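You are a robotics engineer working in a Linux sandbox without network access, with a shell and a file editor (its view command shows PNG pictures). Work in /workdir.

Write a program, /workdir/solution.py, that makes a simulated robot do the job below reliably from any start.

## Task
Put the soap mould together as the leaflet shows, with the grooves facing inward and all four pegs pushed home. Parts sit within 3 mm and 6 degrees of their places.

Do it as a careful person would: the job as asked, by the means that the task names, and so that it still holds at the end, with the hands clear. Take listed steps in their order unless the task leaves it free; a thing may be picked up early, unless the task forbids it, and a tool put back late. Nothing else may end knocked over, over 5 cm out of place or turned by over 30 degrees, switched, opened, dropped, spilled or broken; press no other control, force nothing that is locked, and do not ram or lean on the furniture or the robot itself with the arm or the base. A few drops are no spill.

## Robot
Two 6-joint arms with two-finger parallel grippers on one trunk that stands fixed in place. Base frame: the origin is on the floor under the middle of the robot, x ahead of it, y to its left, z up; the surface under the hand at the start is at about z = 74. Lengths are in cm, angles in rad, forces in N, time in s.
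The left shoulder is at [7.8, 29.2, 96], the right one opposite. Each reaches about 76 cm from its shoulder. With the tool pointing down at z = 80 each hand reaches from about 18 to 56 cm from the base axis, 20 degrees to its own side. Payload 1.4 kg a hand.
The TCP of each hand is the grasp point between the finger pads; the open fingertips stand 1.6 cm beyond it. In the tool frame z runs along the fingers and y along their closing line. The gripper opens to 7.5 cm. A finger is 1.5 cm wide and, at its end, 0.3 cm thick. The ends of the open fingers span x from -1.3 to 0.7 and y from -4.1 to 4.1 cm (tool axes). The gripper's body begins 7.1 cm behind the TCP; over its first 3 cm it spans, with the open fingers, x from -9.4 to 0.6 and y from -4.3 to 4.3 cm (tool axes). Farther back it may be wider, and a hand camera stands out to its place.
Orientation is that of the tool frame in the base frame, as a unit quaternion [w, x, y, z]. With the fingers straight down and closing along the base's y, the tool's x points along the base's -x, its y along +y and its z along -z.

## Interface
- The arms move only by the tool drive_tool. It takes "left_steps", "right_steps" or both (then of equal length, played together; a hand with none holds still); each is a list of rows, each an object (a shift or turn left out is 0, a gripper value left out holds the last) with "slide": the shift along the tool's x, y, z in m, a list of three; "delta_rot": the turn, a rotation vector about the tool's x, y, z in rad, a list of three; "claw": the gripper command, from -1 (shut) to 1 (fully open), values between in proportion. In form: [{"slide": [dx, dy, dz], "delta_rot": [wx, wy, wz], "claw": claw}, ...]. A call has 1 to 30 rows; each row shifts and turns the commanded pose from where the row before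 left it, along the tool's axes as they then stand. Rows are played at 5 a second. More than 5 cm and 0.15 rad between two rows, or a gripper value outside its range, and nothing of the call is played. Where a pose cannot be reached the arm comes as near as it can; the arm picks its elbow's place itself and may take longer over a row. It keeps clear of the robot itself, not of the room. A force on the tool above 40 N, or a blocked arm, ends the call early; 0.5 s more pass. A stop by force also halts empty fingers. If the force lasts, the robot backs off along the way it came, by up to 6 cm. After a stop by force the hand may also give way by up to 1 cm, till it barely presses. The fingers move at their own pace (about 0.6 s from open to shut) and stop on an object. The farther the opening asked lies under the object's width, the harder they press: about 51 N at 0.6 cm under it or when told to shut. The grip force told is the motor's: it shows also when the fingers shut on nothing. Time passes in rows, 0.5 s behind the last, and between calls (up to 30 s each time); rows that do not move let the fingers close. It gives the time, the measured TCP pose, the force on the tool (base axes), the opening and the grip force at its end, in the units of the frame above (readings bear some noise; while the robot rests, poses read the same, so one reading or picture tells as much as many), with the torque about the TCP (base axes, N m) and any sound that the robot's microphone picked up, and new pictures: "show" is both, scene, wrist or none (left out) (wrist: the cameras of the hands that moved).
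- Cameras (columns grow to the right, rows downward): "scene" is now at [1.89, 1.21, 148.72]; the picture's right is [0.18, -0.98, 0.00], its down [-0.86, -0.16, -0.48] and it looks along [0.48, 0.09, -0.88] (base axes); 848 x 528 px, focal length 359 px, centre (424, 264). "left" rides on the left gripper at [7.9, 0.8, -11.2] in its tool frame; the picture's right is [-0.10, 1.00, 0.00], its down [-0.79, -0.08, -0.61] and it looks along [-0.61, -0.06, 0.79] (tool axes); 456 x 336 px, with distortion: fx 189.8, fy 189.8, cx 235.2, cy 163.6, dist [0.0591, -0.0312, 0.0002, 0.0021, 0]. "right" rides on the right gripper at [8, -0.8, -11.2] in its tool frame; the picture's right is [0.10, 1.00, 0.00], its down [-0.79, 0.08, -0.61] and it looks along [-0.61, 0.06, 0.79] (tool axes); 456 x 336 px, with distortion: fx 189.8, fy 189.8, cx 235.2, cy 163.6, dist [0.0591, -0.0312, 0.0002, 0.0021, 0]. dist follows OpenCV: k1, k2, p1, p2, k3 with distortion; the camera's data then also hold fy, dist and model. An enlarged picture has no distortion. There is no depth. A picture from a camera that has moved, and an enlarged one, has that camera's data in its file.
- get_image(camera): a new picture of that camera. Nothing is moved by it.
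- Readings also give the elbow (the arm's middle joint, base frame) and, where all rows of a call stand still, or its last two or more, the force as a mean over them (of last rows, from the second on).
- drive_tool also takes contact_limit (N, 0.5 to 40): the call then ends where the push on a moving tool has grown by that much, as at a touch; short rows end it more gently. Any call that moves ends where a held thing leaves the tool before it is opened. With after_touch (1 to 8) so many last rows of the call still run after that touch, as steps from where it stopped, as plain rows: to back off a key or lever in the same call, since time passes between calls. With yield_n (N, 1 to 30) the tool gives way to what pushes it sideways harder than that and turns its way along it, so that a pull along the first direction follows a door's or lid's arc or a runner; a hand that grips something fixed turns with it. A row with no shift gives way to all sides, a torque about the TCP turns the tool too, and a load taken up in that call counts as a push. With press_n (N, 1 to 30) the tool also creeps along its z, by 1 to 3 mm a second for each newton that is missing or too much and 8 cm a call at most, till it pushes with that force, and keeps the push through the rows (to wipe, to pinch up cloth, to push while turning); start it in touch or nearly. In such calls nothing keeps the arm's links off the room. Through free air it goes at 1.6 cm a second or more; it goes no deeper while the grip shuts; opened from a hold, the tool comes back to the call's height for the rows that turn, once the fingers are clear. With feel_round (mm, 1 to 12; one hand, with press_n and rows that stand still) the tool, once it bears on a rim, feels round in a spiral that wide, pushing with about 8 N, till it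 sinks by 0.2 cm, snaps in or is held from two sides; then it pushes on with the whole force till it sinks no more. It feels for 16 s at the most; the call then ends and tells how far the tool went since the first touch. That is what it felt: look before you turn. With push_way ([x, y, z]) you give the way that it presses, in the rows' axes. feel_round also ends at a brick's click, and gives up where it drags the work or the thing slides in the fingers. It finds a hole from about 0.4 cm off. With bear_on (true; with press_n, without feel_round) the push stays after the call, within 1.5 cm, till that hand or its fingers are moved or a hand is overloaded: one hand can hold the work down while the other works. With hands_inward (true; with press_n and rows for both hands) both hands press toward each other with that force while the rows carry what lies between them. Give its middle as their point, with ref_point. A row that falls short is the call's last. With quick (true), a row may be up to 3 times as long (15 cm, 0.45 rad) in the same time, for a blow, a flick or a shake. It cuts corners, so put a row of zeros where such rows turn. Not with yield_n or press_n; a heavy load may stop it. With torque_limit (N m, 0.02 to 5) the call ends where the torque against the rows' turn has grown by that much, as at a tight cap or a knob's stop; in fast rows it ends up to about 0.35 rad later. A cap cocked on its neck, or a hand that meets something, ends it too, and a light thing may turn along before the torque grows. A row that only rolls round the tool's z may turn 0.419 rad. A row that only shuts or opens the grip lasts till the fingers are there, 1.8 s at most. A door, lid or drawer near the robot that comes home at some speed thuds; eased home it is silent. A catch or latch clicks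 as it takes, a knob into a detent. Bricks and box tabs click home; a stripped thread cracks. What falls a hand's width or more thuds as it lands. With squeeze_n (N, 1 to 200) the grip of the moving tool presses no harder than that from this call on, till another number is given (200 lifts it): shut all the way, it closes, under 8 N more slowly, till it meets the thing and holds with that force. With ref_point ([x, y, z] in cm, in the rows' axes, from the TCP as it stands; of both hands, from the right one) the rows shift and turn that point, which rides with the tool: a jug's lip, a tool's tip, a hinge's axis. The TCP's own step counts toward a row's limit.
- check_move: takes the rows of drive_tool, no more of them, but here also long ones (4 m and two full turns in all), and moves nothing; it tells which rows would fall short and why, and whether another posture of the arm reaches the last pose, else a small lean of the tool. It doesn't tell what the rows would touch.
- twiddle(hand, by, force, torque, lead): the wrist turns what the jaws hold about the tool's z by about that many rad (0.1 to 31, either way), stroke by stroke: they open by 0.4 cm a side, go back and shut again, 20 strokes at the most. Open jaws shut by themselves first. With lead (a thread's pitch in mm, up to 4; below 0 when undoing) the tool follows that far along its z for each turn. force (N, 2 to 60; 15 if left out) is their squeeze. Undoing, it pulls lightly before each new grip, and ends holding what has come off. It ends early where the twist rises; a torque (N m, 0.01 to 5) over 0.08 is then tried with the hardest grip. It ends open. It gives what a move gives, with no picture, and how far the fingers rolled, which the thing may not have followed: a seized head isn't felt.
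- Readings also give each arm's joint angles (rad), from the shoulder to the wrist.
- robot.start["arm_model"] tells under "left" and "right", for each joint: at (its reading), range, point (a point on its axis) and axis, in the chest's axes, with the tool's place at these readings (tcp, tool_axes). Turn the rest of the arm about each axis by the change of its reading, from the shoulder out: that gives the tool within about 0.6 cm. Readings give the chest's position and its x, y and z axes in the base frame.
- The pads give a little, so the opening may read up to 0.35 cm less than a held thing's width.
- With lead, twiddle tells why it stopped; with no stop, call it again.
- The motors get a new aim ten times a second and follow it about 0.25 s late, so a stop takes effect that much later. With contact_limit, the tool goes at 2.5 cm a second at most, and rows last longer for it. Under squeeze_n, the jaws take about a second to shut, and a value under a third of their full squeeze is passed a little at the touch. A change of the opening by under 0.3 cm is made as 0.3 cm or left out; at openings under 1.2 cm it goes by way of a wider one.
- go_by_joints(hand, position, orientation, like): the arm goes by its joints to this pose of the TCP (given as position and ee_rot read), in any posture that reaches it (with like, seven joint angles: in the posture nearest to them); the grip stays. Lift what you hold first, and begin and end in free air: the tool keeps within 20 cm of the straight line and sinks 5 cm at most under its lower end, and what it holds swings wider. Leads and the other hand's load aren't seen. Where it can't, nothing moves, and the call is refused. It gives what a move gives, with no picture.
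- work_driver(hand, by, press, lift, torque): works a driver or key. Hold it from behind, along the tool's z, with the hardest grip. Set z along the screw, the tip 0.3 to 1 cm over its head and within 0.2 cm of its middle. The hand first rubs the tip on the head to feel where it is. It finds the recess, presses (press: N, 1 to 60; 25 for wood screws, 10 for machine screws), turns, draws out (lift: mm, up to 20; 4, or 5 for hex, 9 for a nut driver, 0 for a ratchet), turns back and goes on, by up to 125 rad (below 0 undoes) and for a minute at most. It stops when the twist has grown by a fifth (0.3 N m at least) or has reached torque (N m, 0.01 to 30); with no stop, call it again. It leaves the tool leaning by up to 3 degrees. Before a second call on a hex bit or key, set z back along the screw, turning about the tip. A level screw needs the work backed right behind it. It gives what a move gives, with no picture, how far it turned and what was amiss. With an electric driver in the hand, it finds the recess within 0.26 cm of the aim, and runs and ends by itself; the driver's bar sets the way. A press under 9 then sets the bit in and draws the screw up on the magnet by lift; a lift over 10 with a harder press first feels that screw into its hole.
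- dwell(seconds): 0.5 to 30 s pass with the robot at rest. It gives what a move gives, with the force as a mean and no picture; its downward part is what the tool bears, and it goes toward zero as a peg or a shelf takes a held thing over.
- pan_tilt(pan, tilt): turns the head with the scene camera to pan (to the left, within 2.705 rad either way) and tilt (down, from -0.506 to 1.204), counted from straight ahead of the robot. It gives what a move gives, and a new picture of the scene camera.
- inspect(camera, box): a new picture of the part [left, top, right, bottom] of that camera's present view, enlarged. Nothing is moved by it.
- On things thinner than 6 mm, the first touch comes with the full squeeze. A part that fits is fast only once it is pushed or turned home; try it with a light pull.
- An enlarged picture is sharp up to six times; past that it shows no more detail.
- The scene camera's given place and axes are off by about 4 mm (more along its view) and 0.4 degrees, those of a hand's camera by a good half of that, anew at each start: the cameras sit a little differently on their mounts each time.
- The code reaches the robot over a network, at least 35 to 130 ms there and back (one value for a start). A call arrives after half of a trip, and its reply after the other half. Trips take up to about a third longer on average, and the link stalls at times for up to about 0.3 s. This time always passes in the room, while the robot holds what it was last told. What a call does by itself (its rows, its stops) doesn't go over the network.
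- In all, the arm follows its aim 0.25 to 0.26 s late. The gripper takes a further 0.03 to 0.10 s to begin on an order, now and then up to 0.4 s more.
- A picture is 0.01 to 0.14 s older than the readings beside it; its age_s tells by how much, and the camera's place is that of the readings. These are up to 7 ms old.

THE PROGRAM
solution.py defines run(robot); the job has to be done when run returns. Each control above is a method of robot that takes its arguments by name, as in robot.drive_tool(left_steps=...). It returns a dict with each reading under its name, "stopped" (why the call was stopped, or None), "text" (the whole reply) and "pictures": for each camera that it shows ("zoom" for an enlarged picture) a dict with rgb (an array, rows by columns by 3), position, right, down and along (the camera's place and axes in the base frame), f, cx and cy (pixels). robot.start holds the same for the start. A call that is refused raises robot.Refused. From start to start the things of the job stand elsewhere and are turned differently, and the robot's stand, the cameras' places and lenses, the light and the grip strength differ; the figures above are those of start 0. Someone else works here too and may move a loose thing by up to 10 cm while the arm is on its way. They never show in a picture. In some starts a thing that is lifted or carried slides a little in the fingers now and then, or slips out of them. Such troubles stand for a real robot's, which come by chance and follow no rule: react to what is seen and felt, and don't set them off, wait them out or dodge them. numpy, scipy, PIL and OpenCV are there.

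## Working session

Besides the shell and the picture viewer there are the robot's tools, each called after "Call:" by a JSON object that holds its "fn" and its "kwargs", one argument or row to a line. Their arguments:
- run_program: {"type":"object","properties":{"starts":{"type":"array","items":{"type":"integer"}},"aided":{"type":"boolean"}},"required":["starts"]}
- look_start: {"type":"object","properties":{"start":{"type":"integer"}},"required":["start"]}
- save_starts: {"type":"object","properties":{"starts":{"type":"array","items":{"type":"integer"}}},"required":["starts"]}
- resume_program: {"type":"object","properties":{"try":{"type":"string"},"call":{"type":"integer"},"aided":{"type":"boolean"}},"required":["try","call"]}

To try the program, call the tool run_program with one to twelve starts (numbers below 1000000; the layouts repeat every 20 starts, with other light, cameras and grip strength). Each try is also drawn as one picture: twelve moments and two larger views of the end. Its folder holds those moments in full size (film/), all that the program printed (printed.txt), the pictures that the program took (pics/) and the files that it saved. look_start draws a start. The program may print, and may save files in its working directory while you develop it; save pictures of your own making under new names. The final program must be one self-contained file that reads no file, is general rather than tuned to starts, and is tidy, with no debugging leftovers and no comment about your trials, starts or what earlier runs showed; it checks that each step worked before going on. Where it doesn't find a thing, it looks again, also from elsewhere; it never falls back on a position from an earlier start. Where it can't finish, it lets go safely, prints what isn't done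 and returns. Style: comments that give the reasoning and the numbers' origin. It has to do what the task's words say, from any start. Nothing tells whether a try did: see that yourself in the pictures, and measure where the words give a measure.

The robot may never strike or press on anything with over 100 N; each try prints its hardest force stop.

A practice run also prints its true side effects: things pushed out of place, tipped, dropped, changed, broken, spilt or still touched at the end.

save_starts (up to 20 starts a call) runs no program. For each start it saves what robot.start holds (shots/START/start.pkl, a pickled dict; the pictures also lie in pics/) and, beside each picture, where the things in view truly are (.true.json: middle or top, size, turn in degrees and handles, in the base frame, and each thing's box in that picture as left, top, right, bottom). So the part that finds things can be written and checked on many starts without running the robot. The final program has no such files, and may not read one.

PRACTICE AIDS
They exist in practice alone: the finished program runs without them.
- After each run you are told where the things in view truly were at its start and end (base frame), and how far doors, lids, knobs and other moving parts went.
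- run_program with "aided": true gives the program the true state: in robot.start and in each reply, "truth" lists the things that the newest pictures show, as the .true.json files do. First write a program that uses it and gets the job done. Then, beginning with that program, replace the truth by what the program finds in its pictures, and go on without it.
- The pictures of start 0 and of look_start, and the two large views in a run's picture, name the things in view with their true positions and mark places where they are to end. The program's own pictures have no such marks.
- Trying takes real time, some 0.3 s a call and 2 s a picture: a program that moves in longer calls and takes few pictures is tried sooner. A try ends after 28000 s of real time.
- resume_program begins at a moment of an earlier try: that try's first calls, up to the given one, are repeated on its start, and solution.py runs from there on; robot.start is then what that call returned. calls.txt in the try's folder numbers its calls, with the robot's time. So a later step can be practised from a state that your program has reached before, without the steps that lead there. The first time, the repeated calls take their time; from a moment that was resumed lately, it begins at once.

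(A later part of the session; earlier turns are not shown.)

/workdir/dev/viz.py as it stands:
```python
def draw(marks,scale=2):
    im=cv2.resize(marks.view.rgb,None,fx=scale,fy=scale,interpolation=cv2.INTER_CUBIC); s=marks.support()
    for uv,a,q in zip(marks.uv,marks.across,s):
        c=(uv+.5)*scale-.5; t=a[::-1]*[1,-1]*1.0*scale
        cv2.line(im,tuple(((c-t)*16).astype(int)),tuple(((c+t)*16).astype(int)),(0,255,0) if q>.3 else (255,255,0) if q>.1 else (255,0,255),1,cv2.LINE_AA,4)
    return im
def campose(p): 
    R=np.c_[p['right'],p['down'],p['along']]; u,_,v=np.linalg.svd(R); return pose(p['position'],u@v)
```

```bash
cd /workdir && wc -l src/*.py dev/*.py && cat src/i_hands.py
```

```text
   153 src/a_geom.py
   171 src/b_shape.py
   104 src/c_parts.py
   243 src/d_fit.py
    71 src/e_survey.py
   142 src/f_arm.py
   279 src/g_world.py
   244 src/h_plan.py
   305 src/i_hands.py
   142 src/j_job.py
    50 dev/ba.py
    47 dev/base0.py
    13 dev/build.py
    20 dev/cal0.py
    19 dev/cal1.py
    24 dev/cal2.py
    10 dev/chart0.py
    14 dev/chk.py
    16 dev/data.py
    15 dev/det0.py
    11 dev/det1.py
    21 dev/fake.py
    47 dev/fing.py
    70 dev/hooks.py
    23 dev/job0.py
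    17 dev/kin0.py
    12 dev/lay.py
     8 dev/lib.py
     9 dev/mont.py
    15 dev/ortho.py
    15 dev/ortho2.py
     9 dev/peg12.py
    19 dev/plan0.py
  1949 dev/prog.py
    17 dev/pull0.py
    29 dev/shapes_p.py
     8 dev/sysid.py
     8 dev/viz.py
  4369 total
# ---------------------------------------------------------------------------
# Handling: travelling, taking a part, and bringing it into a seat by sight.
# ---------------------------------------------------------------------------

class Handling:
    SAFE_Z = TABLE_Z + 11.2     # the pegs of the finished mould end 9.2 cm above the table
    PARKED = np.array([1.35, 0.1, 1.7, 1.3, 0, 0])      # swung outward, out of the head camera's view
    TRIES = 14                  # at getting a part past a rim that it catches on

    def __init__(self, world):
        self.world, self.parked, self.wary = world, set(), True

    # -- travelling ---------------------------------------------------------

    @staticmethod
    def outline(arm):
        """Corners of the hand and its load, in the hand's frame."""
        nodes = [arm.hand] + arm.fingers + [arm.load] * (arm.load is not None)
        return np.vstack([apply(inv(arm.hand.pose) @ node.pose, node.shape.vertices) for node in nodes])

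    def raised(self, arm, T, outline):
        """The reading for T lifted straight up to the safe height, or as far as the arm reaches."""
        rises = np.linspace(max(self.SAFE_Z - apply(T, outline)[:, 2].min(), 0), 0, 25)
        poses = arm.reading_for(shifted(np.tile(T, (len(rises), 1, 1)), np.outer(rises, UP)))
        margin = joint_margin(joints_for(arm.side, poses), least_bend=0.12)
        if margin.max() < -0.02:
            raise Trouble(f"a pose is out of the {arm.side} arm's reach")
        return poses[(margin >= min(0.02, margin.max())).argmax()]

    def travel(self, arm, goal, opening=None):
        """Go up and swing over everything on the table, to stop above the goal."""
        for other in self.world.arms:
            if other is not arm:
                self.park(other)
        self.parked.discard(arm)
        self._swing(arm, goal, opening)

    def park(self, arm):
        if arm not in self.parked:
            self._swing(arm, arm.truly(tool_pose(arm.side, self.PARKED * [arm.sign, 1, 1, 1, 1, 1])), None)
            self.parked.add(arm)

    def _swing(self, arm, goal, opening):
        outline, world = self.outline(arm), self.world
        ends = [self.raised(arm, T, outline) for T in (arm.hand.pose, goal)]
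        first, last = (joints_for(arm.side, T) for T in ends)

        def between(share, lift, fold):
            # Turning the shoulder lifts the hand even at full stretch; bending the elbow draws it in.
            q = first + (last - first) * share + np.array([0, -lift, 0, 0, 0, 0]) \
                + fold * np.sin(np.pi * share) * np.array([0, -0.55, 1, -0.45, 0, 0])
            return np.clip(q, JOINT_LOW + 0.01, JOINT_HIGH - 0.01)

        def clear(lift, fold):
            points = np.array([apply(arm.truly(tool_pose(arm.side, between(share, lift, fold))), outline)
                               for share in np.linspace(0, 1, 13)])
            low = points[2:-2][points[2:-2, :, 2] < TABLE_Z + 30]
            return points[..., 2].min() > self.SAFE_Z - 0.4, world.charted(world.from_other, low).min(initial=9) > 0

        for fold in (0, 0.35, 0.7):
            lift = next((lift for lift in np.arange(0, 0.4, 0.025) if clear(lift, fold)[0]), 0.4)
            if clear(lift, fold)[1]:
                break
        poses = arm.straight(arm.aim, ends[0], 2.5)
        if lift:
            poses += arm.swung(first, between(0, lift, fold))
        poses += arm.spaced(lambda share: tool_pose(arm.side, between(share, lift, fold)))
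        if lift:
            poses += arm.swung(between(1, lift, fold), last)
        self.check(arm, arm.play(poses, opening))
        self.check_free(arm)

    @staticmethod
    def check(arm, stopped):
        if arm.load is not None and arm.gap < arm.grip.width - 0.42:
            raise Trouble(f"the {arm.load.name} is no longer in the {arm.side} hand")
        if stopped:
            raise Trouble(f"the {arm.side} arm stopped: {stopped}")

    @staticmethod
    def check_free(arm):
        """A free hand comes to rest within about a centimetre of its command."""
        distance, angle = apart(arm.aim, arm.reading)
        if distance > 1.8 or angle > 6 * DEG:
            raise Trouble(f"something holds the {arm.side} hand back")

    def go(self, arm, *goals, row_cm=1.5):
        """A straight move through free air."""
        short = apart(arm.hand.pose, goals[-1])[0] < 1
        self.check(arm, arm.move(*goals, row_cm=row_cm))
        self.check_free(arm)
        if short:
            arm.learn_sag()

    # -- looking ------------------------------------------------------------

    def look(self, arm, middle, doubts, close_ups=(), head_f=1300):
        """Measure the hand, and the frames in doubts, with the hand's camera and the head's."""
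        world = self.world
        views = [world.hand_view(arm)]
        views += [world.hand_view(arm, point, 2.2) for point in close_ups
                  if views[0].shows(views[0].pixels(point)[0], -15)]
        views.append(world.head_view(middle, head_f))
        near = [thing for thing in world.things() if thing.shape.gap(apply(inv(thing.pose), [middle]))[0] < 18]
        starts = 40 if arm.unseen > 15 else 10
        before = {node: node.local for node in [arm.hand, *doubts]}
        fit = Fit(views, near, world.bodies(), {arm.hand: arm.doubt(), **doubts}, starts, rounds=4)
        # Someone may have moved a thing. Right after a survey only those that are measured are held to this.
        for thing in near:
            support, count = fit.support(thing)
            if thing in doubts and support < 0.2 or self.wary and count > 40 and support < 0.12:
                log("missing", thing.name, support, count, fit)
                for node, local in before.items():
                    node.local = local
                raise Trouble(f"the {thing.name} is not where it was")
        arm.seen()
        return fit

    def look_at(self, arm, thing, cm=0.12, deg=0.6):
        """Measure the hand against a thing that is not held."""
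        root = thing.chain()[-1]
        doubts = {root: flat_doubt(cm, deg)}
        if thing is not root:
            doubts[thing] = doubt_of([0.1, 0.06, 0.06], [2, 0.3, 0.4] if thing.kind != "peg" else [1, 1, 0.01])
        return self.look(arm, apply(thing.pose, thing.shape.bounds.mean(0)), doubts)

    def look_at_load(self, arm, seat, slid=0.1):
        """Measure the load against the seat."""
        part = arm.load
        doubts = {part: doubt_of([slid, 0.04, slid], [0.5, 8 * slid, 0.4])}
        if part.kind == "peg" or arm.grip.rough:
            doubts = {part: doubt_of(slid, 10 * slid)}
        if seat.parent is not None:
            doubts[seat.parent] = flat_doubt(0.12, 0.4)
        for holder in seat.holders:
            holder.part.pose = holder.nominal
            doubts[holder.part] = doubt_of([0.07, 0.07, 0.001], [0.3, 0.01, 0.2])
        reach = 0.9 * part.shape.bounds[1, 0]
        ends = [apply(part.pose, [s * reach, 0, 1]) for s in (BOTH if reach > 1 else [0])]
        return self.look(arm, apply(part.pose, [0, 0, 1]), doubts, ends, head_f=60000 / (2 * reach + 14))

    def get_acquainted(self, arm):
        """First look over the base: how far off the readings are, and where the camera truly sits on the hand."""
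        world, root = self.world, ARM_ROOT[arm.side]
        toward = world.base.pose[:3, 3] + [0, arm.sign * 12, 0] - root
        out = unit(toward * [1, 1, 0])
        place = root * [1, 1, 0] + out * min(toward @ out, 42) + UP * TABLE_Z
        for opening in (FULL_OPENING, 4.0, 6.0):
            self.travel(arm, pose(place, downward(np.arctan2(-out[1], -out[0]), 10 * DEG)), opening)
            self.look(arm, place, {})
            seen_at = arm.camera.pose
            view = world.hand_view(arm, arm.hand.pose[:3, 3], 2.2)
            arm.camera.local = arm.mount
            fit = Fit([view], arm.fingers, world.bodies(), {arm.camera: doubt_of(0.25, 0.15)}, starts=40, rounds=4)
            log("mount", own_step(arm.mount, arm.camera.local), *fit.support(), fit)
            arm.hand.pose = seen_at @ inv(arm.camera.local)
            arm.seen()
            if fit.support()[0] > 0.33:
                break
        arm.acquainted = True

    # -- taking -------------------------------------------------------------

    def come_down(self, arm, thing, goal, opening):
        """Bring the empty hand over a thing and then down to the pose goal(), which follows that thing."""
        self.travel(arm, backed_off(goal()), opening)
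        self.look_at(arm, thing, 0.3, 1)
        for _ in range(3):
            self.go(arm, backed_off(goal()), row_cm=2.5)
            self.look_at(arm, thing)
            distance, angle = apart(backed_off(goal()), arm.hand.pose)
            if distance < 0.6 and angle < 2 * DEG:
                break
        for _ in range(3):
            self.go(arm, goal(), row_cm=1.0)
            self.look_at(arm, thing)
            distance, angle = apart(goal(), arm.hand.pose)
            if distance < 0.25 and angle < 1 * DEG:
                break

    def take(self, hop):
        arm, part, grip = hop.arm, hop.part, hop.grip

        def goal():
            return part.pose @ pose(R=rot_z(hop.start)) @ grip.pose

        self.come_down(arm, part, goal, grip.opening)
        off = own_step(goal(), arm.hand.pose)
        arm.set_opening(0)
        if abs(arm.gap - grip.width + 0.1) > 0.35:
            raise Trouble(f"the fingers closed to {arm.gap:.1f} cm on the {part.name}")
        seat = part.seat
        if seat is not None:
            seat.release()
        # The pads centre the part and turn it parallel to themselves.
        part.ride_on(arm.hand)
        part.local = inv(grip.pose @ pose(off[:3] * [1, 0, 1], rot_y(off[4])))
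        arm.load, arm.grip = part, grip
        way, depth = (UP, 0.0) if seat is None else (seat.pose[:3, :3] @ seat.way, seat.depth)
        self.go(arm, shifted(arm.hand.pose, way * (depth + 0.8)), row_cm=0.8)

    def pull(self, pull):
        """Draw a thing nearer and find out where it has got to."""
        arm, thing, distance = pull.arm, pull.thing, pull.distance
        self.come_down(arm, thing, lambda: pull.hand(-pull.BEHIND), FULL_OPENING)
        touch, command, drawn = pull.hand(), pull.hand(-pull.BEHIND), -pull.BEHIND
        while drawn < distance - 0.4:
            # The wrist gives way, which lifts the fingertips; each step makes up for that.
            off = step_between(touch, arm.hand.pose)[:3]
            command = shifted(command, pull.way * min(distance - drawn, 1.2) - UP * 0.7 * off[2])
            self.check(arm, arm.move(command, row_cm=0.6))
            drawn = step_between(touch, arm.hand.pose)[:3] @ pull.way
            log("pulled", drawn, off[2], arm.force)
            if apart(command, arm.hand.pose)[0] > 6:
                break
        free = pull.hand(drawn - pull.BEHIND)
        thing.pose = pull.outcome(max(drawn, 0))
        self.go(arm, shifted(free, UP * 0.3), backed_off(free))
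        self.world.refind(thing, 1.0, 5)

    # -- placing ------------------------------------------------------------

    def put(self, hop):
        arm, part, seat = hop.arm, hop.part, hop.seat
        turn = pose(R=rot_z(hop.turn))
        sideways = not seat.way[2]

        def at(out, aside=(0, 0, 0)):
            """The hand's pose with the load that far short of home."""
            return seat.pose @ pose(seat.way * out + aside) @ turn @ inv(part.local)

        # Side boards and pegs come down a little outside of what they have to pass.
        wide = np.array([0, -0.8 if sideways else -0.3 * (part.kind == "peg" and bool(seat.holders)), 0])
        entry = seat.depth + 0.3
        self.travel(arm, at(entry, wide + UP))
        self.look_at_load(arm, seat, slid=0.3)
        self.go(arm, at(entry, wide + UP * (0.4 if sideways or wide.any() else 0.7)), row_cm=2.5)
        self.look_at_load(arm, seat)
        try:
            self.work_in(arm, seat, at, sideways)
        except Trouble:
            if arm.gap > arm.grip.width - 0.42:
                arm.move(at(entry + 0.5))
            raise
        self.let_go(arm, seat)

    def work_in(self, arm, seat, at, sideways):
        """Move the load home in stages. The fits are about as close as the arm's scatter, so a part often catches on
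        a rim; it is then drawn back and tried again a little to one side."""
        part = arm.load
        reach = 7.4 if part.kind == "end board" else part.shape.bounds[1, 0]

        def short_by():
            """How far the farther end of the load is from home."""
            ends = apply(inv(seat.pose) @ part.pose, [[-reach, 0, 0], [reach, 0, 0]])
            return (ends @ seat.way).max()

        # The arm yields 1 cm to 25 N from below but to 2.5 N from the side; `give` makes a firm, harmless push.
        # Stages of 1.56 times that also meet the second rim of a short divider, half way down, with that push.
        give = 1.5 if sideways else 0.55
        stages = [seat.depth + 0.3] + list(np.arange(seat.depth - give, 0, -1.56 * give)) + [-0.6 * give]
        hover = UP * 0.05 * sideways    # a side board slides more easily just off the base
        across = np.array([[1, 0, 0], np.cross(seat.way, [1, 0, 0]) * (0.5 if sideways else 1)])
        stage, misses, aside = 1, 0, np.zeros(3)
        if seat.depth:
            self.go(arm, at(stages[0], hover * 3), row_cm=0.5)
            self.look_at_load(arm, seat)
        while stage < len(stages):
            last = stage == len(stages) - 1
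            self.check(arm, arm.move(at(stages[stage], aside + hover), row_cm=0.6 * give))
            allowed = 0.17 if last else stages[stage] + 0.6 * give
            if last or stage == 1 or short_by() > allowed:
                self.look_at_load(arm, seat)
            log("stage", stage, stages[stage], "short", short_by(), own_step(at(stages[stage]), arm.hand.pose), arm.force)
            if short_by() <= allowed:
                stage, aside = stage + 1, np.zeros(3)
                continue
            misses += 1
            if misses > self.TRIES:
                raise Trouble(f"the {part.name} does not go into its seat")
            # The tries spread out like the seeds of a sunflower. Inside the seat it takes more to shift the part.
            radius = 0.045 * np.sqrt(misses - 1) * (1 if stage == 1 else 3)
            aside = radius * np.array([np.cos(2.4 * misses), np.sin(2.4 * misses)]) @ across
            self.check(arm, arm.move(at(max(stages[stage - 1], min(short_by(), seat.depth) + 0.3), aside + hover),
                                     row_cm=give))
            if stage == 1:
                arm.learn_sag()

    def let_go(self, arm, seat):
        part, grip = arm.load, arm.grip
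        # The push is taken off first, or the hand would spring on when the fingers open.
        self.check(arm, arm.move(shifted(arm.hand.pose, seat.pose[:3, :3] @ seat.way * -0.05)))
        arm.set_opening(grip.opening)
        arm.load = None
        turn = min(part.turns, key=lambda turn: apart(seat.pose @ pose(R=rot_z(turn)), part.pose)[1])
        place = seat.pose @ pose(R=rot_z(turn))
        part.ride_on(None)
        if seat.parent is None:
            part.pose = pose([*part.pose[:2, 3], place[2, 3]], rot_z(yaw_of(part.pose)))
        else:
            part.pose = place
            seat.take(part)
        self.go(arm, backed_off(arm.hand.pose), row_cm=1.0)
        self.look_at(arm, part, *((0.3, 1.5) if seat.parent is None else ()))
        log("let go", part.name, own_step(place, part.pose))
```

```bash
cd /workdir && cat src/j_job.py && cat dev/hooks.py && cat dev/build.py
```

```text
# ---------------------------------------------------------------------------
# The job: the leaflet's steps in their order, and what to do when one fails.
# ---------------------------------------------------------------------------

class Job:
    PATIENCE = 12           # troubles put up with before the job is given up
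    BASE_X = 38, 43.5       # with its middle this far ahead, both side boards are in easy reach
    AWKWARD = 12.5          # a batten's route that costs more is worth a pull

    def __init__(self, robot):
        self.robot, self.world = robot, World(robot)
        self.hands = Handling(self.world)
        self.surveyed = self.arranged = False
        self.pulls = collections.Counter()
        self.busy_with = None

    def open_seats(self):
        """The empty seats of the first step that is not finished."""
        empty = ([seat for seat in step if seat.part is None] for step in self.world.steps)
        return next((seats for seats in empty if seats), [])

    def run(self):
        troubles = 0
        while troubles <= self.PATIENCE:
            try:
                if self.advance():
                    return
            except (Trouble, self.robot.Refused) as trouble:
                print("Trouble:", trouble)
                log("TROUBLE", trouble)
                troubles += 1
                self.surveyed = False
        self.give_up()

    def advance(self):
        """Do the next thing. Returns whether the mould is finished."""
        world, hands = self.world, self.hands
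        log(self)
        strangers = [arm for arm in world.arms if not arm.acquainted]
        if not self.surveyed:
            self.take_stock()
        elif strangers:
            hands.get_acquainted(strangers[0])
        elif not self.arranged:
            self.arranged = not self.arrange()
        elif self.open_seats():
            self.next_hop()
            hands.wary = True
        else:
            self.take_stock()
            return not self.open_seats()
        return False

    def take_stock(self):
        """Get the hands out of the way and see where everything is."""
        world, hands = self.world, self.hands
        for arm in world.arms:
            if arm.load is not None and arm.gap < arm.grip.width - 0.42:
                arm.load.ride_on(None)
                arm.load.found, arm.load = False, None
            if arm.load is None and arm not in hands.parked and arm.gap < 2:
                arm.set_opening(2)
            hands.park(arm)
        if world.head is None:
            world.turn_head()
        world.survey()
        self.surveyed, hands.wary = True, False
        if not world.base.found:
            raise Trouble("the base does not show")

    # -- bringing things within reach -----------------------------------------

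    def batten_cost(self, batten):
        routes = [Planner(self.world, batten, seat, built=True).route(relays=False)
                  for seat in self.world.steps[-1] if seat.part is None]
        return min([route[0].cost for route in routes if route], default=99)

    def pull_batten(self, batten):
        """Pull a batten to where it is easier to take. Returns whether there was such a pull."""
        here, rated = batten.pose, []
        for pull in pulls_for(self.world, batten, 9) if self.pulls[batten] < 3 else []:
            # The outcome is not certain, so it is rated a centimetre early too.
            costs = []
            for place in [pull.outcome(pull.distance - early) for early in (0, 1)]:
                batten.pose = place
                costs.append(self.batten_cost(batten))
            batten.pose = here
            rated.append((np.mean(costs) + pull.pitch * 3 - pull.distance / 10, pull))
        if rated:
            pull = min(rated, key=lambda found: found[0])[1]
            log("PULL", batten.name, pull.arm.side, pull.along, pull.pitch / DEG, pull.distance, min(r[0] for r in rated))
            self.pulls[batten] += 1
            self.hands.pull(pull)
        return bool(rated)

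    def arrange(self):
        """Pull the base or a batten nearer while the mould is not yet in the way. Returns whether one was pulled."""
        world = self.world
        awkward = [part for part in world.of_kind("batten") if part.found and self.batten_cost(part) > self.AWKWARD]
        ahead = world.base.pose[0, 3]
        if self.pulls[world.base] < 2 and (ahead > self.BASE_X[1] or awkward and not self.pulls):
            pull = max(pulls_for(world, world.base, min(ahead - self.BASE_X[0], 8)), default=None,
                       key=lambda pull: pull.distance - pull.pitch)
            if pull is not None:
                log("PULL base", pull.arm.side, pull.pitch / DEG, pull.distance)
                self.pulls[world.base] += 1
                self.hands.pull(pull)
                return True
        return any(self.pull_batten(batten) for batten in awkward)

    # -- mounting -------------------------------------------------------------

    def next_hop(self):
        world, seats = self.world, self.open_seats()
        held = [arm.load for arm in world.arms if arm.load is not None]
        if self.busy_with is not None and self.busy_with[1].part is None and self.busy_with[0] in world.things():
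            parts, seats = [self.busy_with[0]], [self.busy_with[1]]
        else:
            parts = held or [part for part in world.of_kind(seats[0].kind)
                             if part in world.things() and part.parent is not world.base]
        # The seat that is hardest to serve comes first, while the others are still free to set a part down in.
        best = [min(filter(None, (Planner(world, part, seat).route() for part in parts)),
                    key=lambda route: route[0].cost, default=None) for seat in seats]
        route = max(filter(None, best), key=lambda route: route[0].cost, default=None)
        if route is None:
            self.busy_with = None
            if seats[0].kind == "batten" and not held and any(self.pull_batten(part) for part in parts):
                return
            raise Trouble(f"no {seats[0].kind} can be brought to its place")
        hop = route[0]
        log("HOP", hop.part.name, hop.arm.side, hop.grip.name, "->", hop.seat.name, hop.cost, len(route))
        self.busy_with = hop.part, route[-1].seat
        if not held:
            self.hands.take(hop)
        self.hands.put(hop)

    def give_up(self):
        print("Not done:", ", ".join(seat.name for step in self.world.steps for seat in step if seat.part is None))


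def run(robot):
    Job(robot).run()
# dev only: logging, picture saving and state saving, wrapped round the program's classes
import time as _time, pickle as _pickle, traceback as _tb, os as _os
_T0=_time.time(); _LOG=open('log.txt','w'); _N=[0]; _CALLS=[0]; _STOP=[None]
def _f(x):
    if isinstance(x,Fit): return _save(x)
    if isinstance(x,np.ndarray):
        if x.shape==(6,): return '['+' '.join(f'{v:5.2f}' for v in x[:3])+' |'+' '.join(f'{v:4.1f}' for v in x[3:]/DEG)+']'
        return '['+' '.join(f'{v:.2f}' for v in x.ravel())+']'
    if isinstance(x,(float,np.floating)): return f'{x:.2f}'
    return str(x)
class _Stop(BaseException): pass
class _P(_pickle.Pickler):
    def persistent_id(self,o):
        if isinstance(o,_Robot): return ('robot',)
        if isinstance(o,TableMap): return ('none',)
        if isinstance(o,Shape): return ('shape',next(k for k,v in _shapes().items() if v is o))
        if isinstance(o,Grip): return ('grip',)+next((k,i) for k in SHAPES if k not in ('base',) and 'rack' not in k and 'block' not in k for i,g in enumerate(grips_for(k)) if g is o)
def _shapes(): return {**SHAPES,**FINGERS,'palm':PALM,'w':WRIST,'f':FOREARM_LINK,'u':UPPER_LINK}
def _load(path,robot):
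    class U(_pickle.Unpickler):
        def persistent_load(self,p): return robot if p[0]=='robot' else None if p[0]=='none' else _shapes()[p[1]] if p[0]=='shape' else grips_for(p[1])[p[2]]
    return U(open(path,'rb')).load()
def log(*a):
    if len(a)==1 and isinstance(a[0],Job):
        _P(open(f'state_{_CALLS[0]}.pkl','wb')).dump(a[0]); a=('STATE',_CALLS[0],'open',[s.name for s in a[0].open_seats()][:1],len(a[0].open_seats()))
        print(f'{_time.time()-_T0:4.0f}',*map(_f,a),file=_LOG,flush=True)
        if _os.path.exists('/workdir/STOP') or _STOP[0] and a[3] and a[3][0].startswith(_STOP[0]): raise _Stop
        return
    print(f'{_time.time()-_T0:4.0f}',*map(_f,a),file=_LOG,flush=True)
def _save(fit):
    _N[0]+=1
    ims=[draw(m,1) for m in fit.marks]; H=max(i.shape[0] for i in ims); left=np.zeros((max(H,338*len(ims[:-1])),460,3),np.uint8)
    for j,i in enumerate(ims[:-1]): left[338*j:338*j+i.shape[0],:i.shape[1]]=i[:,:460]
    right=np.zeros((left.shape[0],852,3),np.uint8); right[:ims[-1].shape[0],:ims[-1].shape[1]]=ims[-1]
    cv2.imwrite(f'look{_N[0]:03d}.jpg',np.hstack([left,right])[:,:,::-1],[1,85])
    return f'look {_N[0]}'
_look=Handling.look
def _look2(self,arm,middle,doubts,*a,**k):
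    before={n:n.local for n in [arm.hand]+list(doubts)}; un=arm.unseen
    fit=_look(self,arm,middle,doubts,*a,**k)
    first=next(iter(doubts),None); low=min([(fit.support(p)[0],p.name) for p in fit.parts if fit.support(p)[1]>40],default=(1,''))
    log('  ',fit,f'{arm.side[0]} un {un:.0f} sup',' '.join(f'{fit.support(view=v)[0]:.2f}' for v in fit.views),f'low {low[0]:.2f}','hand',own_step(before[arm.hand],arm.hand.local),
        *([first.name,own_step(before[first],first.local),f'{fit.support(first)[0]:.2f}' if first in fit.parts else ''] if first else []))
    return fit
Handling.look=_look2
_play=Arm.play
def _play2(self,poses,opening=None,**k):
    r0=self.reading; s=_play(self,poses,opening,**k)
    log(f'   move {self.side[0]} {len(poses)}',*([f'open {opening:.1f}'] if opening is not None else []),f'gap {self.gap:.2f}','by',step_between(r0,poses[-1])[:3],'lag',step_between(poses[-1],self.reading),'F',self.force.round(0).astype(int).tolist(),s or '')
    return s
Arm.play=_play2
class _Robot:
    def __init__(s,r): s._r=r; s.start=r.start; s.Refused=r.Refused
    def __getattr__(s,n):
        def call(**k):
            _CALLS[0]+=1; r=getattr(s._r,n)(**k)
            for key in r:
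                if any(w in key for w in ('sound','heard','microphone')): log('   SOUND',key,r[key])
            return r
        return call
def dev_run(robot,resume,stop=None):
    R=_Robot(robot); _STOP[0]=stop
    try:
        if resume:
            job=_load('/workdir/'+resume,R); _CALLS[0]=int(resume.split('_')[-1][:-4])
        else: job=Job(R)
        job.run()
    except _Stop: print('stopped on purpose')
    except Exception: log(_tb.format_exc()); raise
    log('END',_CALLS[0])
import glob,re,sys
def source(final):
    s='\n\n'.join(open(f).read().rstrip('\n')+'\n' for f in sorted(glob.glob('/workdir/src/[a-z]_*.py')))
    if final: s=''.join(l for l in s.splitlines(True) if not l.lstrip().startswith('log('))
    return s
if __name__=='__main__':
    a=sys.argv[1:]+[None,None]
    if a[0]=='final': open('/workdir/solution.py','w').write(source(True))
    else:
        # usage: build.py [state file|-] [stop at kind]; the program text is embedded so that later edits do not affect queued tries
        text=source(False)+'\n'+open('/workdir/dev/viz.py').read().split('def campose')[0]+open('/workdir/dev/hooks.py').read()
        open('/workdir/dev/prog.py','w').write(text)
        open('/workdir/solution.py','w').write("import sys,types\nprog=sys.modules['prog']=types.ModuleType('prog')\nexec(compile(%r,'/workdir/dev/prog.py','exec'),prog.__dict__)\ndef run(robot): prog.dev_run(robot,%r,%r)\n"%(text,None if a[0]=='-' else a[0],a[1]))
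```

```bash
cd /workdir && cat src/a_geom.py src/b_shape.py src/c_parts.py
```

```text
import collections
import functools
import itertools

import cv2
import numpy as np
from scipy.spatial import ConvexHull, cKDTree
from scipy.spatial.transform import Rotation

# ---------------------------------------------------------------------------
# Poses. A pose is a 4x4 matrix, lengths are in cm, angles in rad.
# ---------------------------------------------------------------------------

DEG = np.pi / 180
UP = np.array([0.0, 0.0, 1.0])


def rot_x(a):
    c, s = np.cos(a), np.sin(a)
    return np.array([[1, 0, 0], [0, c, -s], [0, s, c]])


def rot_y(a):
    c, s = np.cos(a), np.sin(a)
    return np.array([[c, 0, s], [0, 1, 0], [-s, 0, c]])


def rot_z(a):
    c, s = np.cos(a), np.sin(a)
    return np.array([[c, -s, 0], [s, c, 0], [0, 0, 1]])


def rot_exp(v):
    return cv2.Rodrigues(np.asarray(v, float).reshape(3, 1))[0]


def rot_log(R):
    return Rotation.from_matrix(R).as_rotvec()


def pose(p=(0, 0, 0), R=None):
    T = np.eye(4)
    T[:3, 3] = p
    if R is not None:
        T[:3, :3] = R
    return T


def inv(T):
    return pose(-T[:3, :3].T @ T[:3, 3], T[:3, :3].T)


def apply(T, points):
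    return np.asarray(points, float) @ T[:3, :3].T + T[:3, 3]


def shifted(T, d):
    """T moved by d along the room's axes; T may be an array of poses."""
    T = T.copy()
    T[..., :3, 3] += d
    return T


def nudged(T, step):
    """T shifted by step[:3] and turned by step[3:] about its own origin, in the room's axes."""
    return pose(T[:3, 3] + step[:3], rot_exp(step[3:]) @ T[:3, :3])


def step_between(A, B):
    """The step with nudged(A, step) == B."""
    return np.r_[B[:3, 3] - A[:3, 3], rot_log(B[:3, :3] @ A[:3, :3].T)]


def apart(A, B):
    """Distance and angle between two poses."""
    step = step_between(A, B)
    return np.linalg.norm(step[:3]), np.linalg.norm(step[3:])


def yaw_of(T):
    return np.arctan2(T[1, 0], T[0, 0])


def tilt_of(T):
    return np.arccos(np.clip(T[2, 2], -1, 1))


def wrap(a):
    return (a + np.pi) % (2 * np.pi) - np.pi


def unit(v):
    v = np.asarray(v, float)
    return v / np.maximum(np.linalg.norm(v, axis=-1, keepdims=True), 1e-12)


# ---------------------------------------------------------------------------
# Arm kinematics. The link lengths are those of the robot's arm_model. Joints
# here are (heading, shoulder, elbow, wrist pitch, wrist side, roll), counted
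# the same way for both arms.
# ---------------------------------------------------------------------------

ARM_ROOT = {"left": np.array([6.0, 30.0, 96.0]), "right": np.array([6.0, -30.0, 96.0])}
SHOULDER_OUT, UPPER_ARM, WRIST_LINK = 2.0, 26.4, 7.4
FOREARM, FOREARM_BEND = np.hypot(24.5, 6.0), np.arctan2(6.0, 24.5)
WRIST_TO_TCP = np.array([4.4, 0.0, 16.63])
JOINT_LOW = np.array([-2.583, -1.535, FOREARM_BEND, -1.535, -1.535, -2.059])
JOINT_HIGH = np.array([2.583, 2.059, 3.054, 1.535, 1.535, 2.059])


def arm_frames(side, q):
    """Frames of the upper arm, forearm, wrist link and TCP."""
    heading = rot_z(q[0])
    upper = pose(ARM_ROOT[side] + heading[:, 0] * SHOULDER_OUT, heading @ rot_y(q[1]))
    fore = upper @ pose([0, 0, UPPER_ARM], rot_y(q[2] - FOREARM_BEND))
    wrist = fore @ pose([0, 0, FOREARM], rot_y(q[3] + FOREARM_BEND))
    tool = wrist @ pose([0, 0, WRIST_LINK], rot_x(q[4]) @ rot_z(q[5])) @ pose(WRIST_TO_TCP)
    return upper, fore, wrist, tool


def tool_pose(side, q):
    return arm_frames(side, q)[3]


def joints_for(side, T):
    """Elbow-up joint angles for one TCP pose or an array of them; NaN beyond the arm's length."""
    R = T[..., :3, :3]
    x, y, z = np.moveaxis(T[..., :3, 3] - R @ WRIST_TO_TCP - ARM_ROOT[side], -1, 0)
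    heading = np.arctan2(y, x)
    c, s = np.cos(heading)[..., None], np.sin(heading)[..., None]
    ahead, across = c * R[..., 0, :] + s * R[..., 1, :], c * R[..., 1, :] - s * R[..., 0, :]
    aside = -np.arcsin(np.clip(across[..., 2], -1, 1))
    pitch = np.arctan2(ahead[..., 2], R[..., 2, 2]) % (2 * np.pi)
    roll = np.arctan2(across[..., 0], across[..., 1])
    out = np.hypot(x, y) - SHOULDER_OUT - WRIST_LINK * np.sin(pitch)
    up = z - WRIST_LINK * np.cos(pitch)
    with np.errstate(invalid="ignore"):
        bend = np.arccos((out**2 + up**2 - UPPER_ARM**2 - FOREARM**2) / (2 * UPPER_ARM * FOREARM))
    shoulder = np.arctan2(out, up) - np.arctan2(FOREARM * np.sin(bend), UPPER_ARM + FOREARM * np.cos(bend))
    elbow = bend + FOREARM_BEND
    return np.stack([heading, shoulder, elbow, pitch - shoulder - elbow, aside, roll], -1)


def joint_margin(q, least_bend=0.2):
    """How far the nearest joint is from its end; the nearly straight elbow counts as an end."""
    room = np.minimum(q - JOINT_LOW, JOINT_HIGH - q)
    room[..., 2] = np.minimum(0.5 * (q[..., 2] - JOINT_LOW[2] - least_bend), room[..., 2])
    return np.nan_to_num(room.min(-1), nan=-1.0)


def downward(heading, pitch):
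    """Tool axes with x toward heading and the fingers down; pitch swings the fingertips away from x."""
    return rot_z(heading) @ rot_x(np.pi) @ rot_y(-pitch)
# ---------------------------------------------------------------------------
# Shapes: convex pieces (for lines of sight and clearance) and sharp edges
# (for matching with pictures).
# ---------------------------------------------------------------------------

UNKNOWN, TABLE, RED_WOOD, PALE_WOOD, BROWN_WOOD, DARK_WOOD, WHITE, RACK_WOOD, ROBOT, HOLE = range(10)


def box(x0, x1, y0, y1, z0, z1):
    return np.sort([[x0, y0, z0], [x1, y1, z1]], axis=0).astype(float)


def corners(b):
    return np.array(list(itertools.product(*b.T)))


def ring(x, y, z, r, n=12):
    a = np.arange(n) * 2 * np.pi / n
    return np.c_[x + r * np.cos(a), y + r * np.sin(a), np.full(n, z)]


class Shape:
    def __init__(self, material):
        self.material = material
        self.hulls, self.edges, self.rims, self.rounds, self.recesses = [], [], [], [], []

    def blocks(self, solid, cuts=(), shaded=True):
        """Add boxes with boxes cut out of them. Cuts lie in the shade unless told otherwise."""
        every = np.array(list(solid) + list(cuts))
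        grid = [np.unique(every[:, :, k].round(4)) for k in range(3)]
        mid = np.stack(np.meshgrid(*[(g[1:] + g[:-1]) / 2 for g in grid], indexing="ij"), -1)

        def within(boxes):
            return sum((((mid > b[0]) & (mid < b[1])).all(-1) for b in boxes), np.zeros(mid.shape[:3])) > 0

        full = within(solid) & ~within(cuts)
        for axis in range(3):
            # A grid line is an edge where one or three of the four cells round it are filled.
            b, c = [k for k in range(3) if k != axis]
            cells = np.pad(full.transpose(b, c, axis), 1).astype(int)
            sharp = (cells[1:, 1:] + cells[:-1, 1:] + cells[1:, :-1] + cells[:-1, :-1]) % 2
            change = np.diff(sharp, axis=2)
            for (i, j, first), (_, _, last) in zip(np.argwhere(change > 0), np.argwhere(change < 0)):
                ends = np.zeros((2, 3))
                ends[:, b], ends[:, c], ends[:, axis] = grid[b][i], grid[c][j], grid[axis][[first, last]]
                self.edges.append(ends)
        todo = full.copy()
        while todo.any():
            low = np.argwhere(todo)[0]
            high = low + 1
            for axis in (2, 0, 1):
                grow = np.eye(3, dtype=int)[axis]
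                while high[axis] < full.shape[axis] and full[tuple(map(slice, low, high + grow))].all():
                    high = high + grow
            todo[tuple(map(slice, low, high))] = False
            self.hulls.append(corners(np.array([[g[i] for g, i in zip(grid, end)] for end in (low, high)])))
        if shaded:
            self.recesses += list(cuts)
        return self

    def hull(self, points):
        self.hulls.append(np.asarray(points, float))
        return self

    def loop(self, points, into=None):
        (self.edges if into is None else into).extend(np.stack([points, np.roll(points, -1, 0)], 1))
        return self

    def turned(self, x, y, profile, creases=()):
        """Add an upright turned piece from (z, radius) pairs; creases lists the pairs that show as circles."""
        for (z0, r0), (z1, r1) in zip(profile, profile[1:]):
            if z1 > z0:
                self.hull(np.vstack([ring(x, y, z0, r0 * 1.01), ring(x, y, z1, r1 * 1.01)]))
                self.rounds.append((x, y, z0, z1, r0, r1))
        for k in creases:
            self.loop(ring(x, y, profile[k][0], profile[k][1] * 1.03))
        return self

    def bore(self, x, y, z, r):
        """Add the rim of a round hole in an upper face."""
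        return self.loop(ring(x, y, z, r * 1.03), self.rims)

    def done(self):
        planes = [np.unique(ConvexHull(h).equations.round(4), axis=0) for h in self.hulls]
        most = max(map(len, planes))
        self.planes = np.array([np.vstack([p] + [p[:1]] * (most - len(p))) for p in planes], np.float32)
        self.vertices = np.vstack(self.hulls)
        self.bounds = np.array([self.vertices.min(0), self.vertices.max(0)])
        # Long edges are cut up, so that the part in view can be picked out, and are sampled more thinly.
        pieces, sparse = [], []
        for a, b in self.edges:
            n = int(np.linalg.norm(b - a) / 1.5) + 1
            stops = np.linspace(a, b, n + 1)
            pieces += list(np.stack([stops[:-1], stops[1:]], 1))
            sparse += [n > 4] * n
        self.segments = np.array(pieces + self.rims).reshape(-1, 2, 3)
        self.sparse = np.array(sparse + [False] * len(self.rims), bool)
        self.is_rim = np.arange(len(self.segments)) >= len(pieces)
        # Points along the edges, some 5 mm apart, for telling how near other things come.
        along = [self.segments[:, 0] + share * (self.segments[:, 1] - self.segments[:, 0]) for share in (1 / 3, 2 / 3, 1)]
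        points = np.vstack([self.vertices] + along)
        self.points = points[np.unique((points / 0.25).round(), axis=0, return_index=True)[1]]
        return self

    def outline(self, eye):
        """All edges, with the contour lines of the turned pieces as seen from eye."""
        lines = []
        for x, y, z0, z1, r0, r1 in self.rounds:
            to_eye = eye[:2] - [x, y]
            slope = (r1 - r0) / (z1 - z0)
            c = (r0 + slope * (eye[2] - z0)) / max(np.hypot(*to_eye), 1e-6)
            if abs(c) < 0.9:
                for a in np.arctan2(to_eye[1], to_eye[0]) + np.array([-1, 1]) * np.arccos(c):
                    lines.append([[x + r * np.cos(a), y + r * np.sin(a), z] for z, r in ((z0, r0), (z1, r1))])
        no = np.zeros(len(lines), bool)
        return np.vstack([self.segments, np.reshape(lines, (-1, 2, 3))]), np.r_[self.sparse, no], np.r_[self.is_rim, no]

    def cast(self, eye, rays):
        """Distance along each unit ray to this shape (inf for a miss) and the normal there."""
        reach, normal = np.full(len(rays), np.inf), np.zeros((len(rays), 3))
        with np.errstate(divide="ignore", invalid="ignore"):
            t = (self.bounds[:, None] - eye) / rays
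            near = np.flatnonzero(np.maximum(t.min(0).max(1), 0) <= t.max(0).min(1))
            if not len(near):
                return reach, normal
            n = self.planes[..., :3].transpose(1, 0, 2)
            slope = n @ rays[near].T.astype(np.float32)
            t = (-(n @ eye + self.planes[..., 3].T))[..., None].astype(np.float32) / slope
        entering = np.where(slope < 0, t, -np.inf)
        enter, leave = entering.max(0), np.where(slope >= 0, t, np.inf).min(0)
        enter[~((enter < leave) & (enter > 0))] = np.inf
        piece, each = enter.argmin(0), np.arange(len(near))
        reach[near] = enter[piece, each]
        normal[near] = self.planes[piece, entering[:, piece, each].argmax(0), :3]
        return reach, normal

    def gap(self, points):
        """Distance of points from the shape, on the low side near corners; negative inside."""
        if not len(points):
            return np.zeros(0)
        planes = self.planes.transpose(1, 0, 2)
        return (planes[..., :3] @ points.T.astype(np.float32) + planes[..., 3:]).max(0).min(0)

    def in_recess(self, points):
        inside = np.zeros(len(points), bool)
        for b in self.recesses:
            inside |= ((points > b[0] - 0.01) & (points < b[1] + 0.01)).all(1)
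        return inside


class Node:
    """A frame that rides on a parent: a part, a hand, a camera or a link of an arm."""

    def __init__(self, name, local, shape=None, parent=None):
        self.name, self.local, self.shape, self.parent = name, local, shape, parent

    @property
    def pose(self):
        return self.local if self.parent is None else self.parent.pose @ self.local

    @pose.setter
    def pose(self, T):
        self.local = T if self.parent is None else inv(self.parent.pose) @ T

    def ride_on(self, parent):
        T = self.pose
        self.parent = parent
        self.pose = T

    def chain(self):
        return [self] + ([] if self.parent is None else self.parent.chain())
# ---------------------------------------------------------------------------
# The parts. Each has x along its length, grooves facing +y and its origin in
# the middle of its underside. The sizes were measured by fitting these models
# to enlarged pictures.
# ---------------------------------------------------------------------------

BASE_TOP, POCKET_DEPTH = 1.8, 0.6
END_X, SIDE_Y = 12.92, 8.1             # middles of the mounted end and side boards
LONG_Y, SHORT_X = (-2.555, 2.555), (-7.368, -2.456, 2.456, 7.368)
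PEG_Y, DOWEL_Y = 9.32, 5.1
TENON_TOP = 4.08                       # above the end board's underside
RACK_FLOOR, BLOCK_FLOOR, BLOCK_TOP = 0.6, 0.5, 2.75
SHORT_SLOTS, LONG_SLOTS = (-5.55, -1.85, 1.85, 5.55), (-2.1, 2.1)
BOTH = (-1, 1)


def end_board():
    shape = Shape(PALE_WOOD).blocks(
        [box(-7.41, 7.41, -0.9, 0.9, 0, 5.58), box(-10.59, 10.59, -0.9, 0.9, 2.1, TENON_TOP)],
        [box(x - 0.325, x + 0.325, 0.5, 1, -1, 6) for x in LONG_Y])
    for s in BOTH:
        root = corners(box(s * 10.59, s * 10.59, -0.9, 0.9, 2.1, TENON_TOP))[[0, 1, 3, 2]]
        tip = corners(box(s * 11, s * 11, -0.68, 0.68, 2.31, 3.87))[[0, 1, 3, 2]]
        shape.hull(np.vstack([root, tip])).loop(tip).edges.extend(np.stack([root, tip], 1))
        shape.bore(s * PEG_Y, 0, TENON_TOP, 0.5)
        shape.turned(s * DOWEL_Y, 0, [(5.58, 0.42), (6.6, 0.42), (7.2, 0.25)], [2])
    return shape.done()


def rack(length, slots):
    width = slots[-1] + 1.58
    return Shape(RACK_WOOD).blocks([box(-length / 2, length / 2, -width, width, 0, 1.95)],
                                   [box(-9, 9, y - 0.37, y + 0.37, RACK_FLOOR, 3) for y in slots]).done()


def peg_block():
    shape = Shape(RACK_WOOD).blocks([box(-1.8, 1.8, -7, 7, 0, BLOCK_TOP)])
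    for y in SHORT_SLOTS:
        shape.bore(0, y, BLOCK_TOP, 0.55)
    return shape.done()


SHAPES = {
    "base": Shape(RED_WOOD).blocks(
        [box(-16.5, 16.5, -11.5, 11.5, 0, BASE_TOP)],
        [box(s * END_X - 0.96, s * END_X + 0.96, -7.49, 7.49, BASE_TOP - POCKET_DEPTH, 2) for s in BOTH]).done(),
    "end board": end_board(),
    "side board": Shape(BROWN_WOOD).blocks(
        [box(-15.5, 15.5, -0.7, 0.7, 0, 5)],
        [box(x - 0.325, x + 0.325, 0.3, 1, -1, 6) for x in SHORT_X]
        + [box(s * END_X - 0.99, s * END_X + 0.99, -1, 1, 1.42, 3.6) for s in BOTH]).done(),
    "peg": Shape(DARK_WOOD).turned(
        0, 0, [(0, 0.425), (5.6, 0.425), (5.6, 0.8), (7.19, 0.8), (7.4, 0.6)], [2, 3, 4]).done(),
    "long divider": Shape(WHITE).blocks(
        [box(-12.3, 12.3, -0.25, 0.25, 0, 5)], [box(x - 0.35, x + 0.35, -1, 1, 2.43, 6) for x in SHORT_X], False).done(),
    "short divider": Shape(WHITE).blocks(
        [box(-7.7, 7.7, -0.25, 0.25, 0, 5)], [box(x - 0.35, x + 0.35, -1, 1, -1, 2.57) for x in LONG_Y], False).done(),
    "batten": Shape(DARK_WOOD).blocks([box(-14.5, 14.5, -1, 1, 0, 1.3)])
    .bore(-END_X, 0, 1.3, 0.49).bore(END_X, 0, 1.3, 0.49).done(),
    "long rack": rack(14, LONG_SLOTS),
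    "short rack": rack(10, SHORT_SLOTS),
    "peg block": peg_block(),
}


# ---------------------------------------------------------------------------
# The robot's own shape, read off pictures of it: good to a millimetre at the
# fingertips and to about a centimetre up the arm.
# ---------------------------------------------------------------------------

FINGER_FRONT = 0.67
FINGER_SECTIONS = (   # z, back edge in x, thickness
    (1.6, -0.39, 0.28), (0.6, -1.36, 0.47), (-0.6, -2.21, 0.65), (-2.0, -3.11, 1.13),
    (-4.3, -6.3, 2.15), (-5.4, -9.4, 2.5), (-7.2, -9.4, 2.5))


def finger(side):
    """One finger, with its pad in the plane y = 0 and its back toward side * y."""
    shape = Shape(ROBOT)
    cuts = [corners(box(back, FINGER_FRONT, 0, side * thick, z, z)) for z, back, thick in FINGER_SECTIONS]
    for a, b in zip(cuts, cuts[1:]):
        shape.hull(np.vstack([a, b]))
    # Its outline as the hand's camera sees it: down the outer front edge, round the tip, up the pad's back edge.
    near_tip = FINGER_SECTIONS[:4]
    outline = np.array([(FINGER_FRONT, side * thick, z) for z, _, thick in near_tip[::-1]]
                       + [(FINGER_FRONT, 0, near_tip[0][0])] + [(back, 0, z) for z, back, _ in near_tip])
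    shape.edges.extend(np.stack([outline[:-1], outline[1:]], 1))
    return shape.done()


def link(*boxes):
    shape = Shape(ROBOT)
    for b in boxes:
        shape.hull(corners(b))
    return shape


FINGERS = {side: finger(side) for side in BOTH}
PALM = link(box(-9.4, 0.7, -4.3, 4.3, -9.2, -6.3), box(7, 9.9, -2.1, 2.1, -13.2, -10.2),
            box(-2, 8, -1.5, 1.5, -12.7, -11.4), box(-9.4, -6, -2, 2, -11.5, -9)
            ).hull(np.vstack([ring(-4.4, 0, -9, 3.1, 8), ring(-4.4, 0, -17, 3.1, 8)])).done()
WRIST = link(box(-4, 4, -4.2, 4.2, -3.8, 10.5), box(-9.5, -4, -3.4, 3.4, 2, 11)).done()
FOREARM_LINK = link(box(-4.5, 4.5, -3.8, 3.8, 4, FOREARM), box(-6, 5, -5.5, 5.5, -4.5, 7)).done()
UPPER_LINK = link(box(-4, 4, -5, 5, -4, UPPER_ARM)).done()
```

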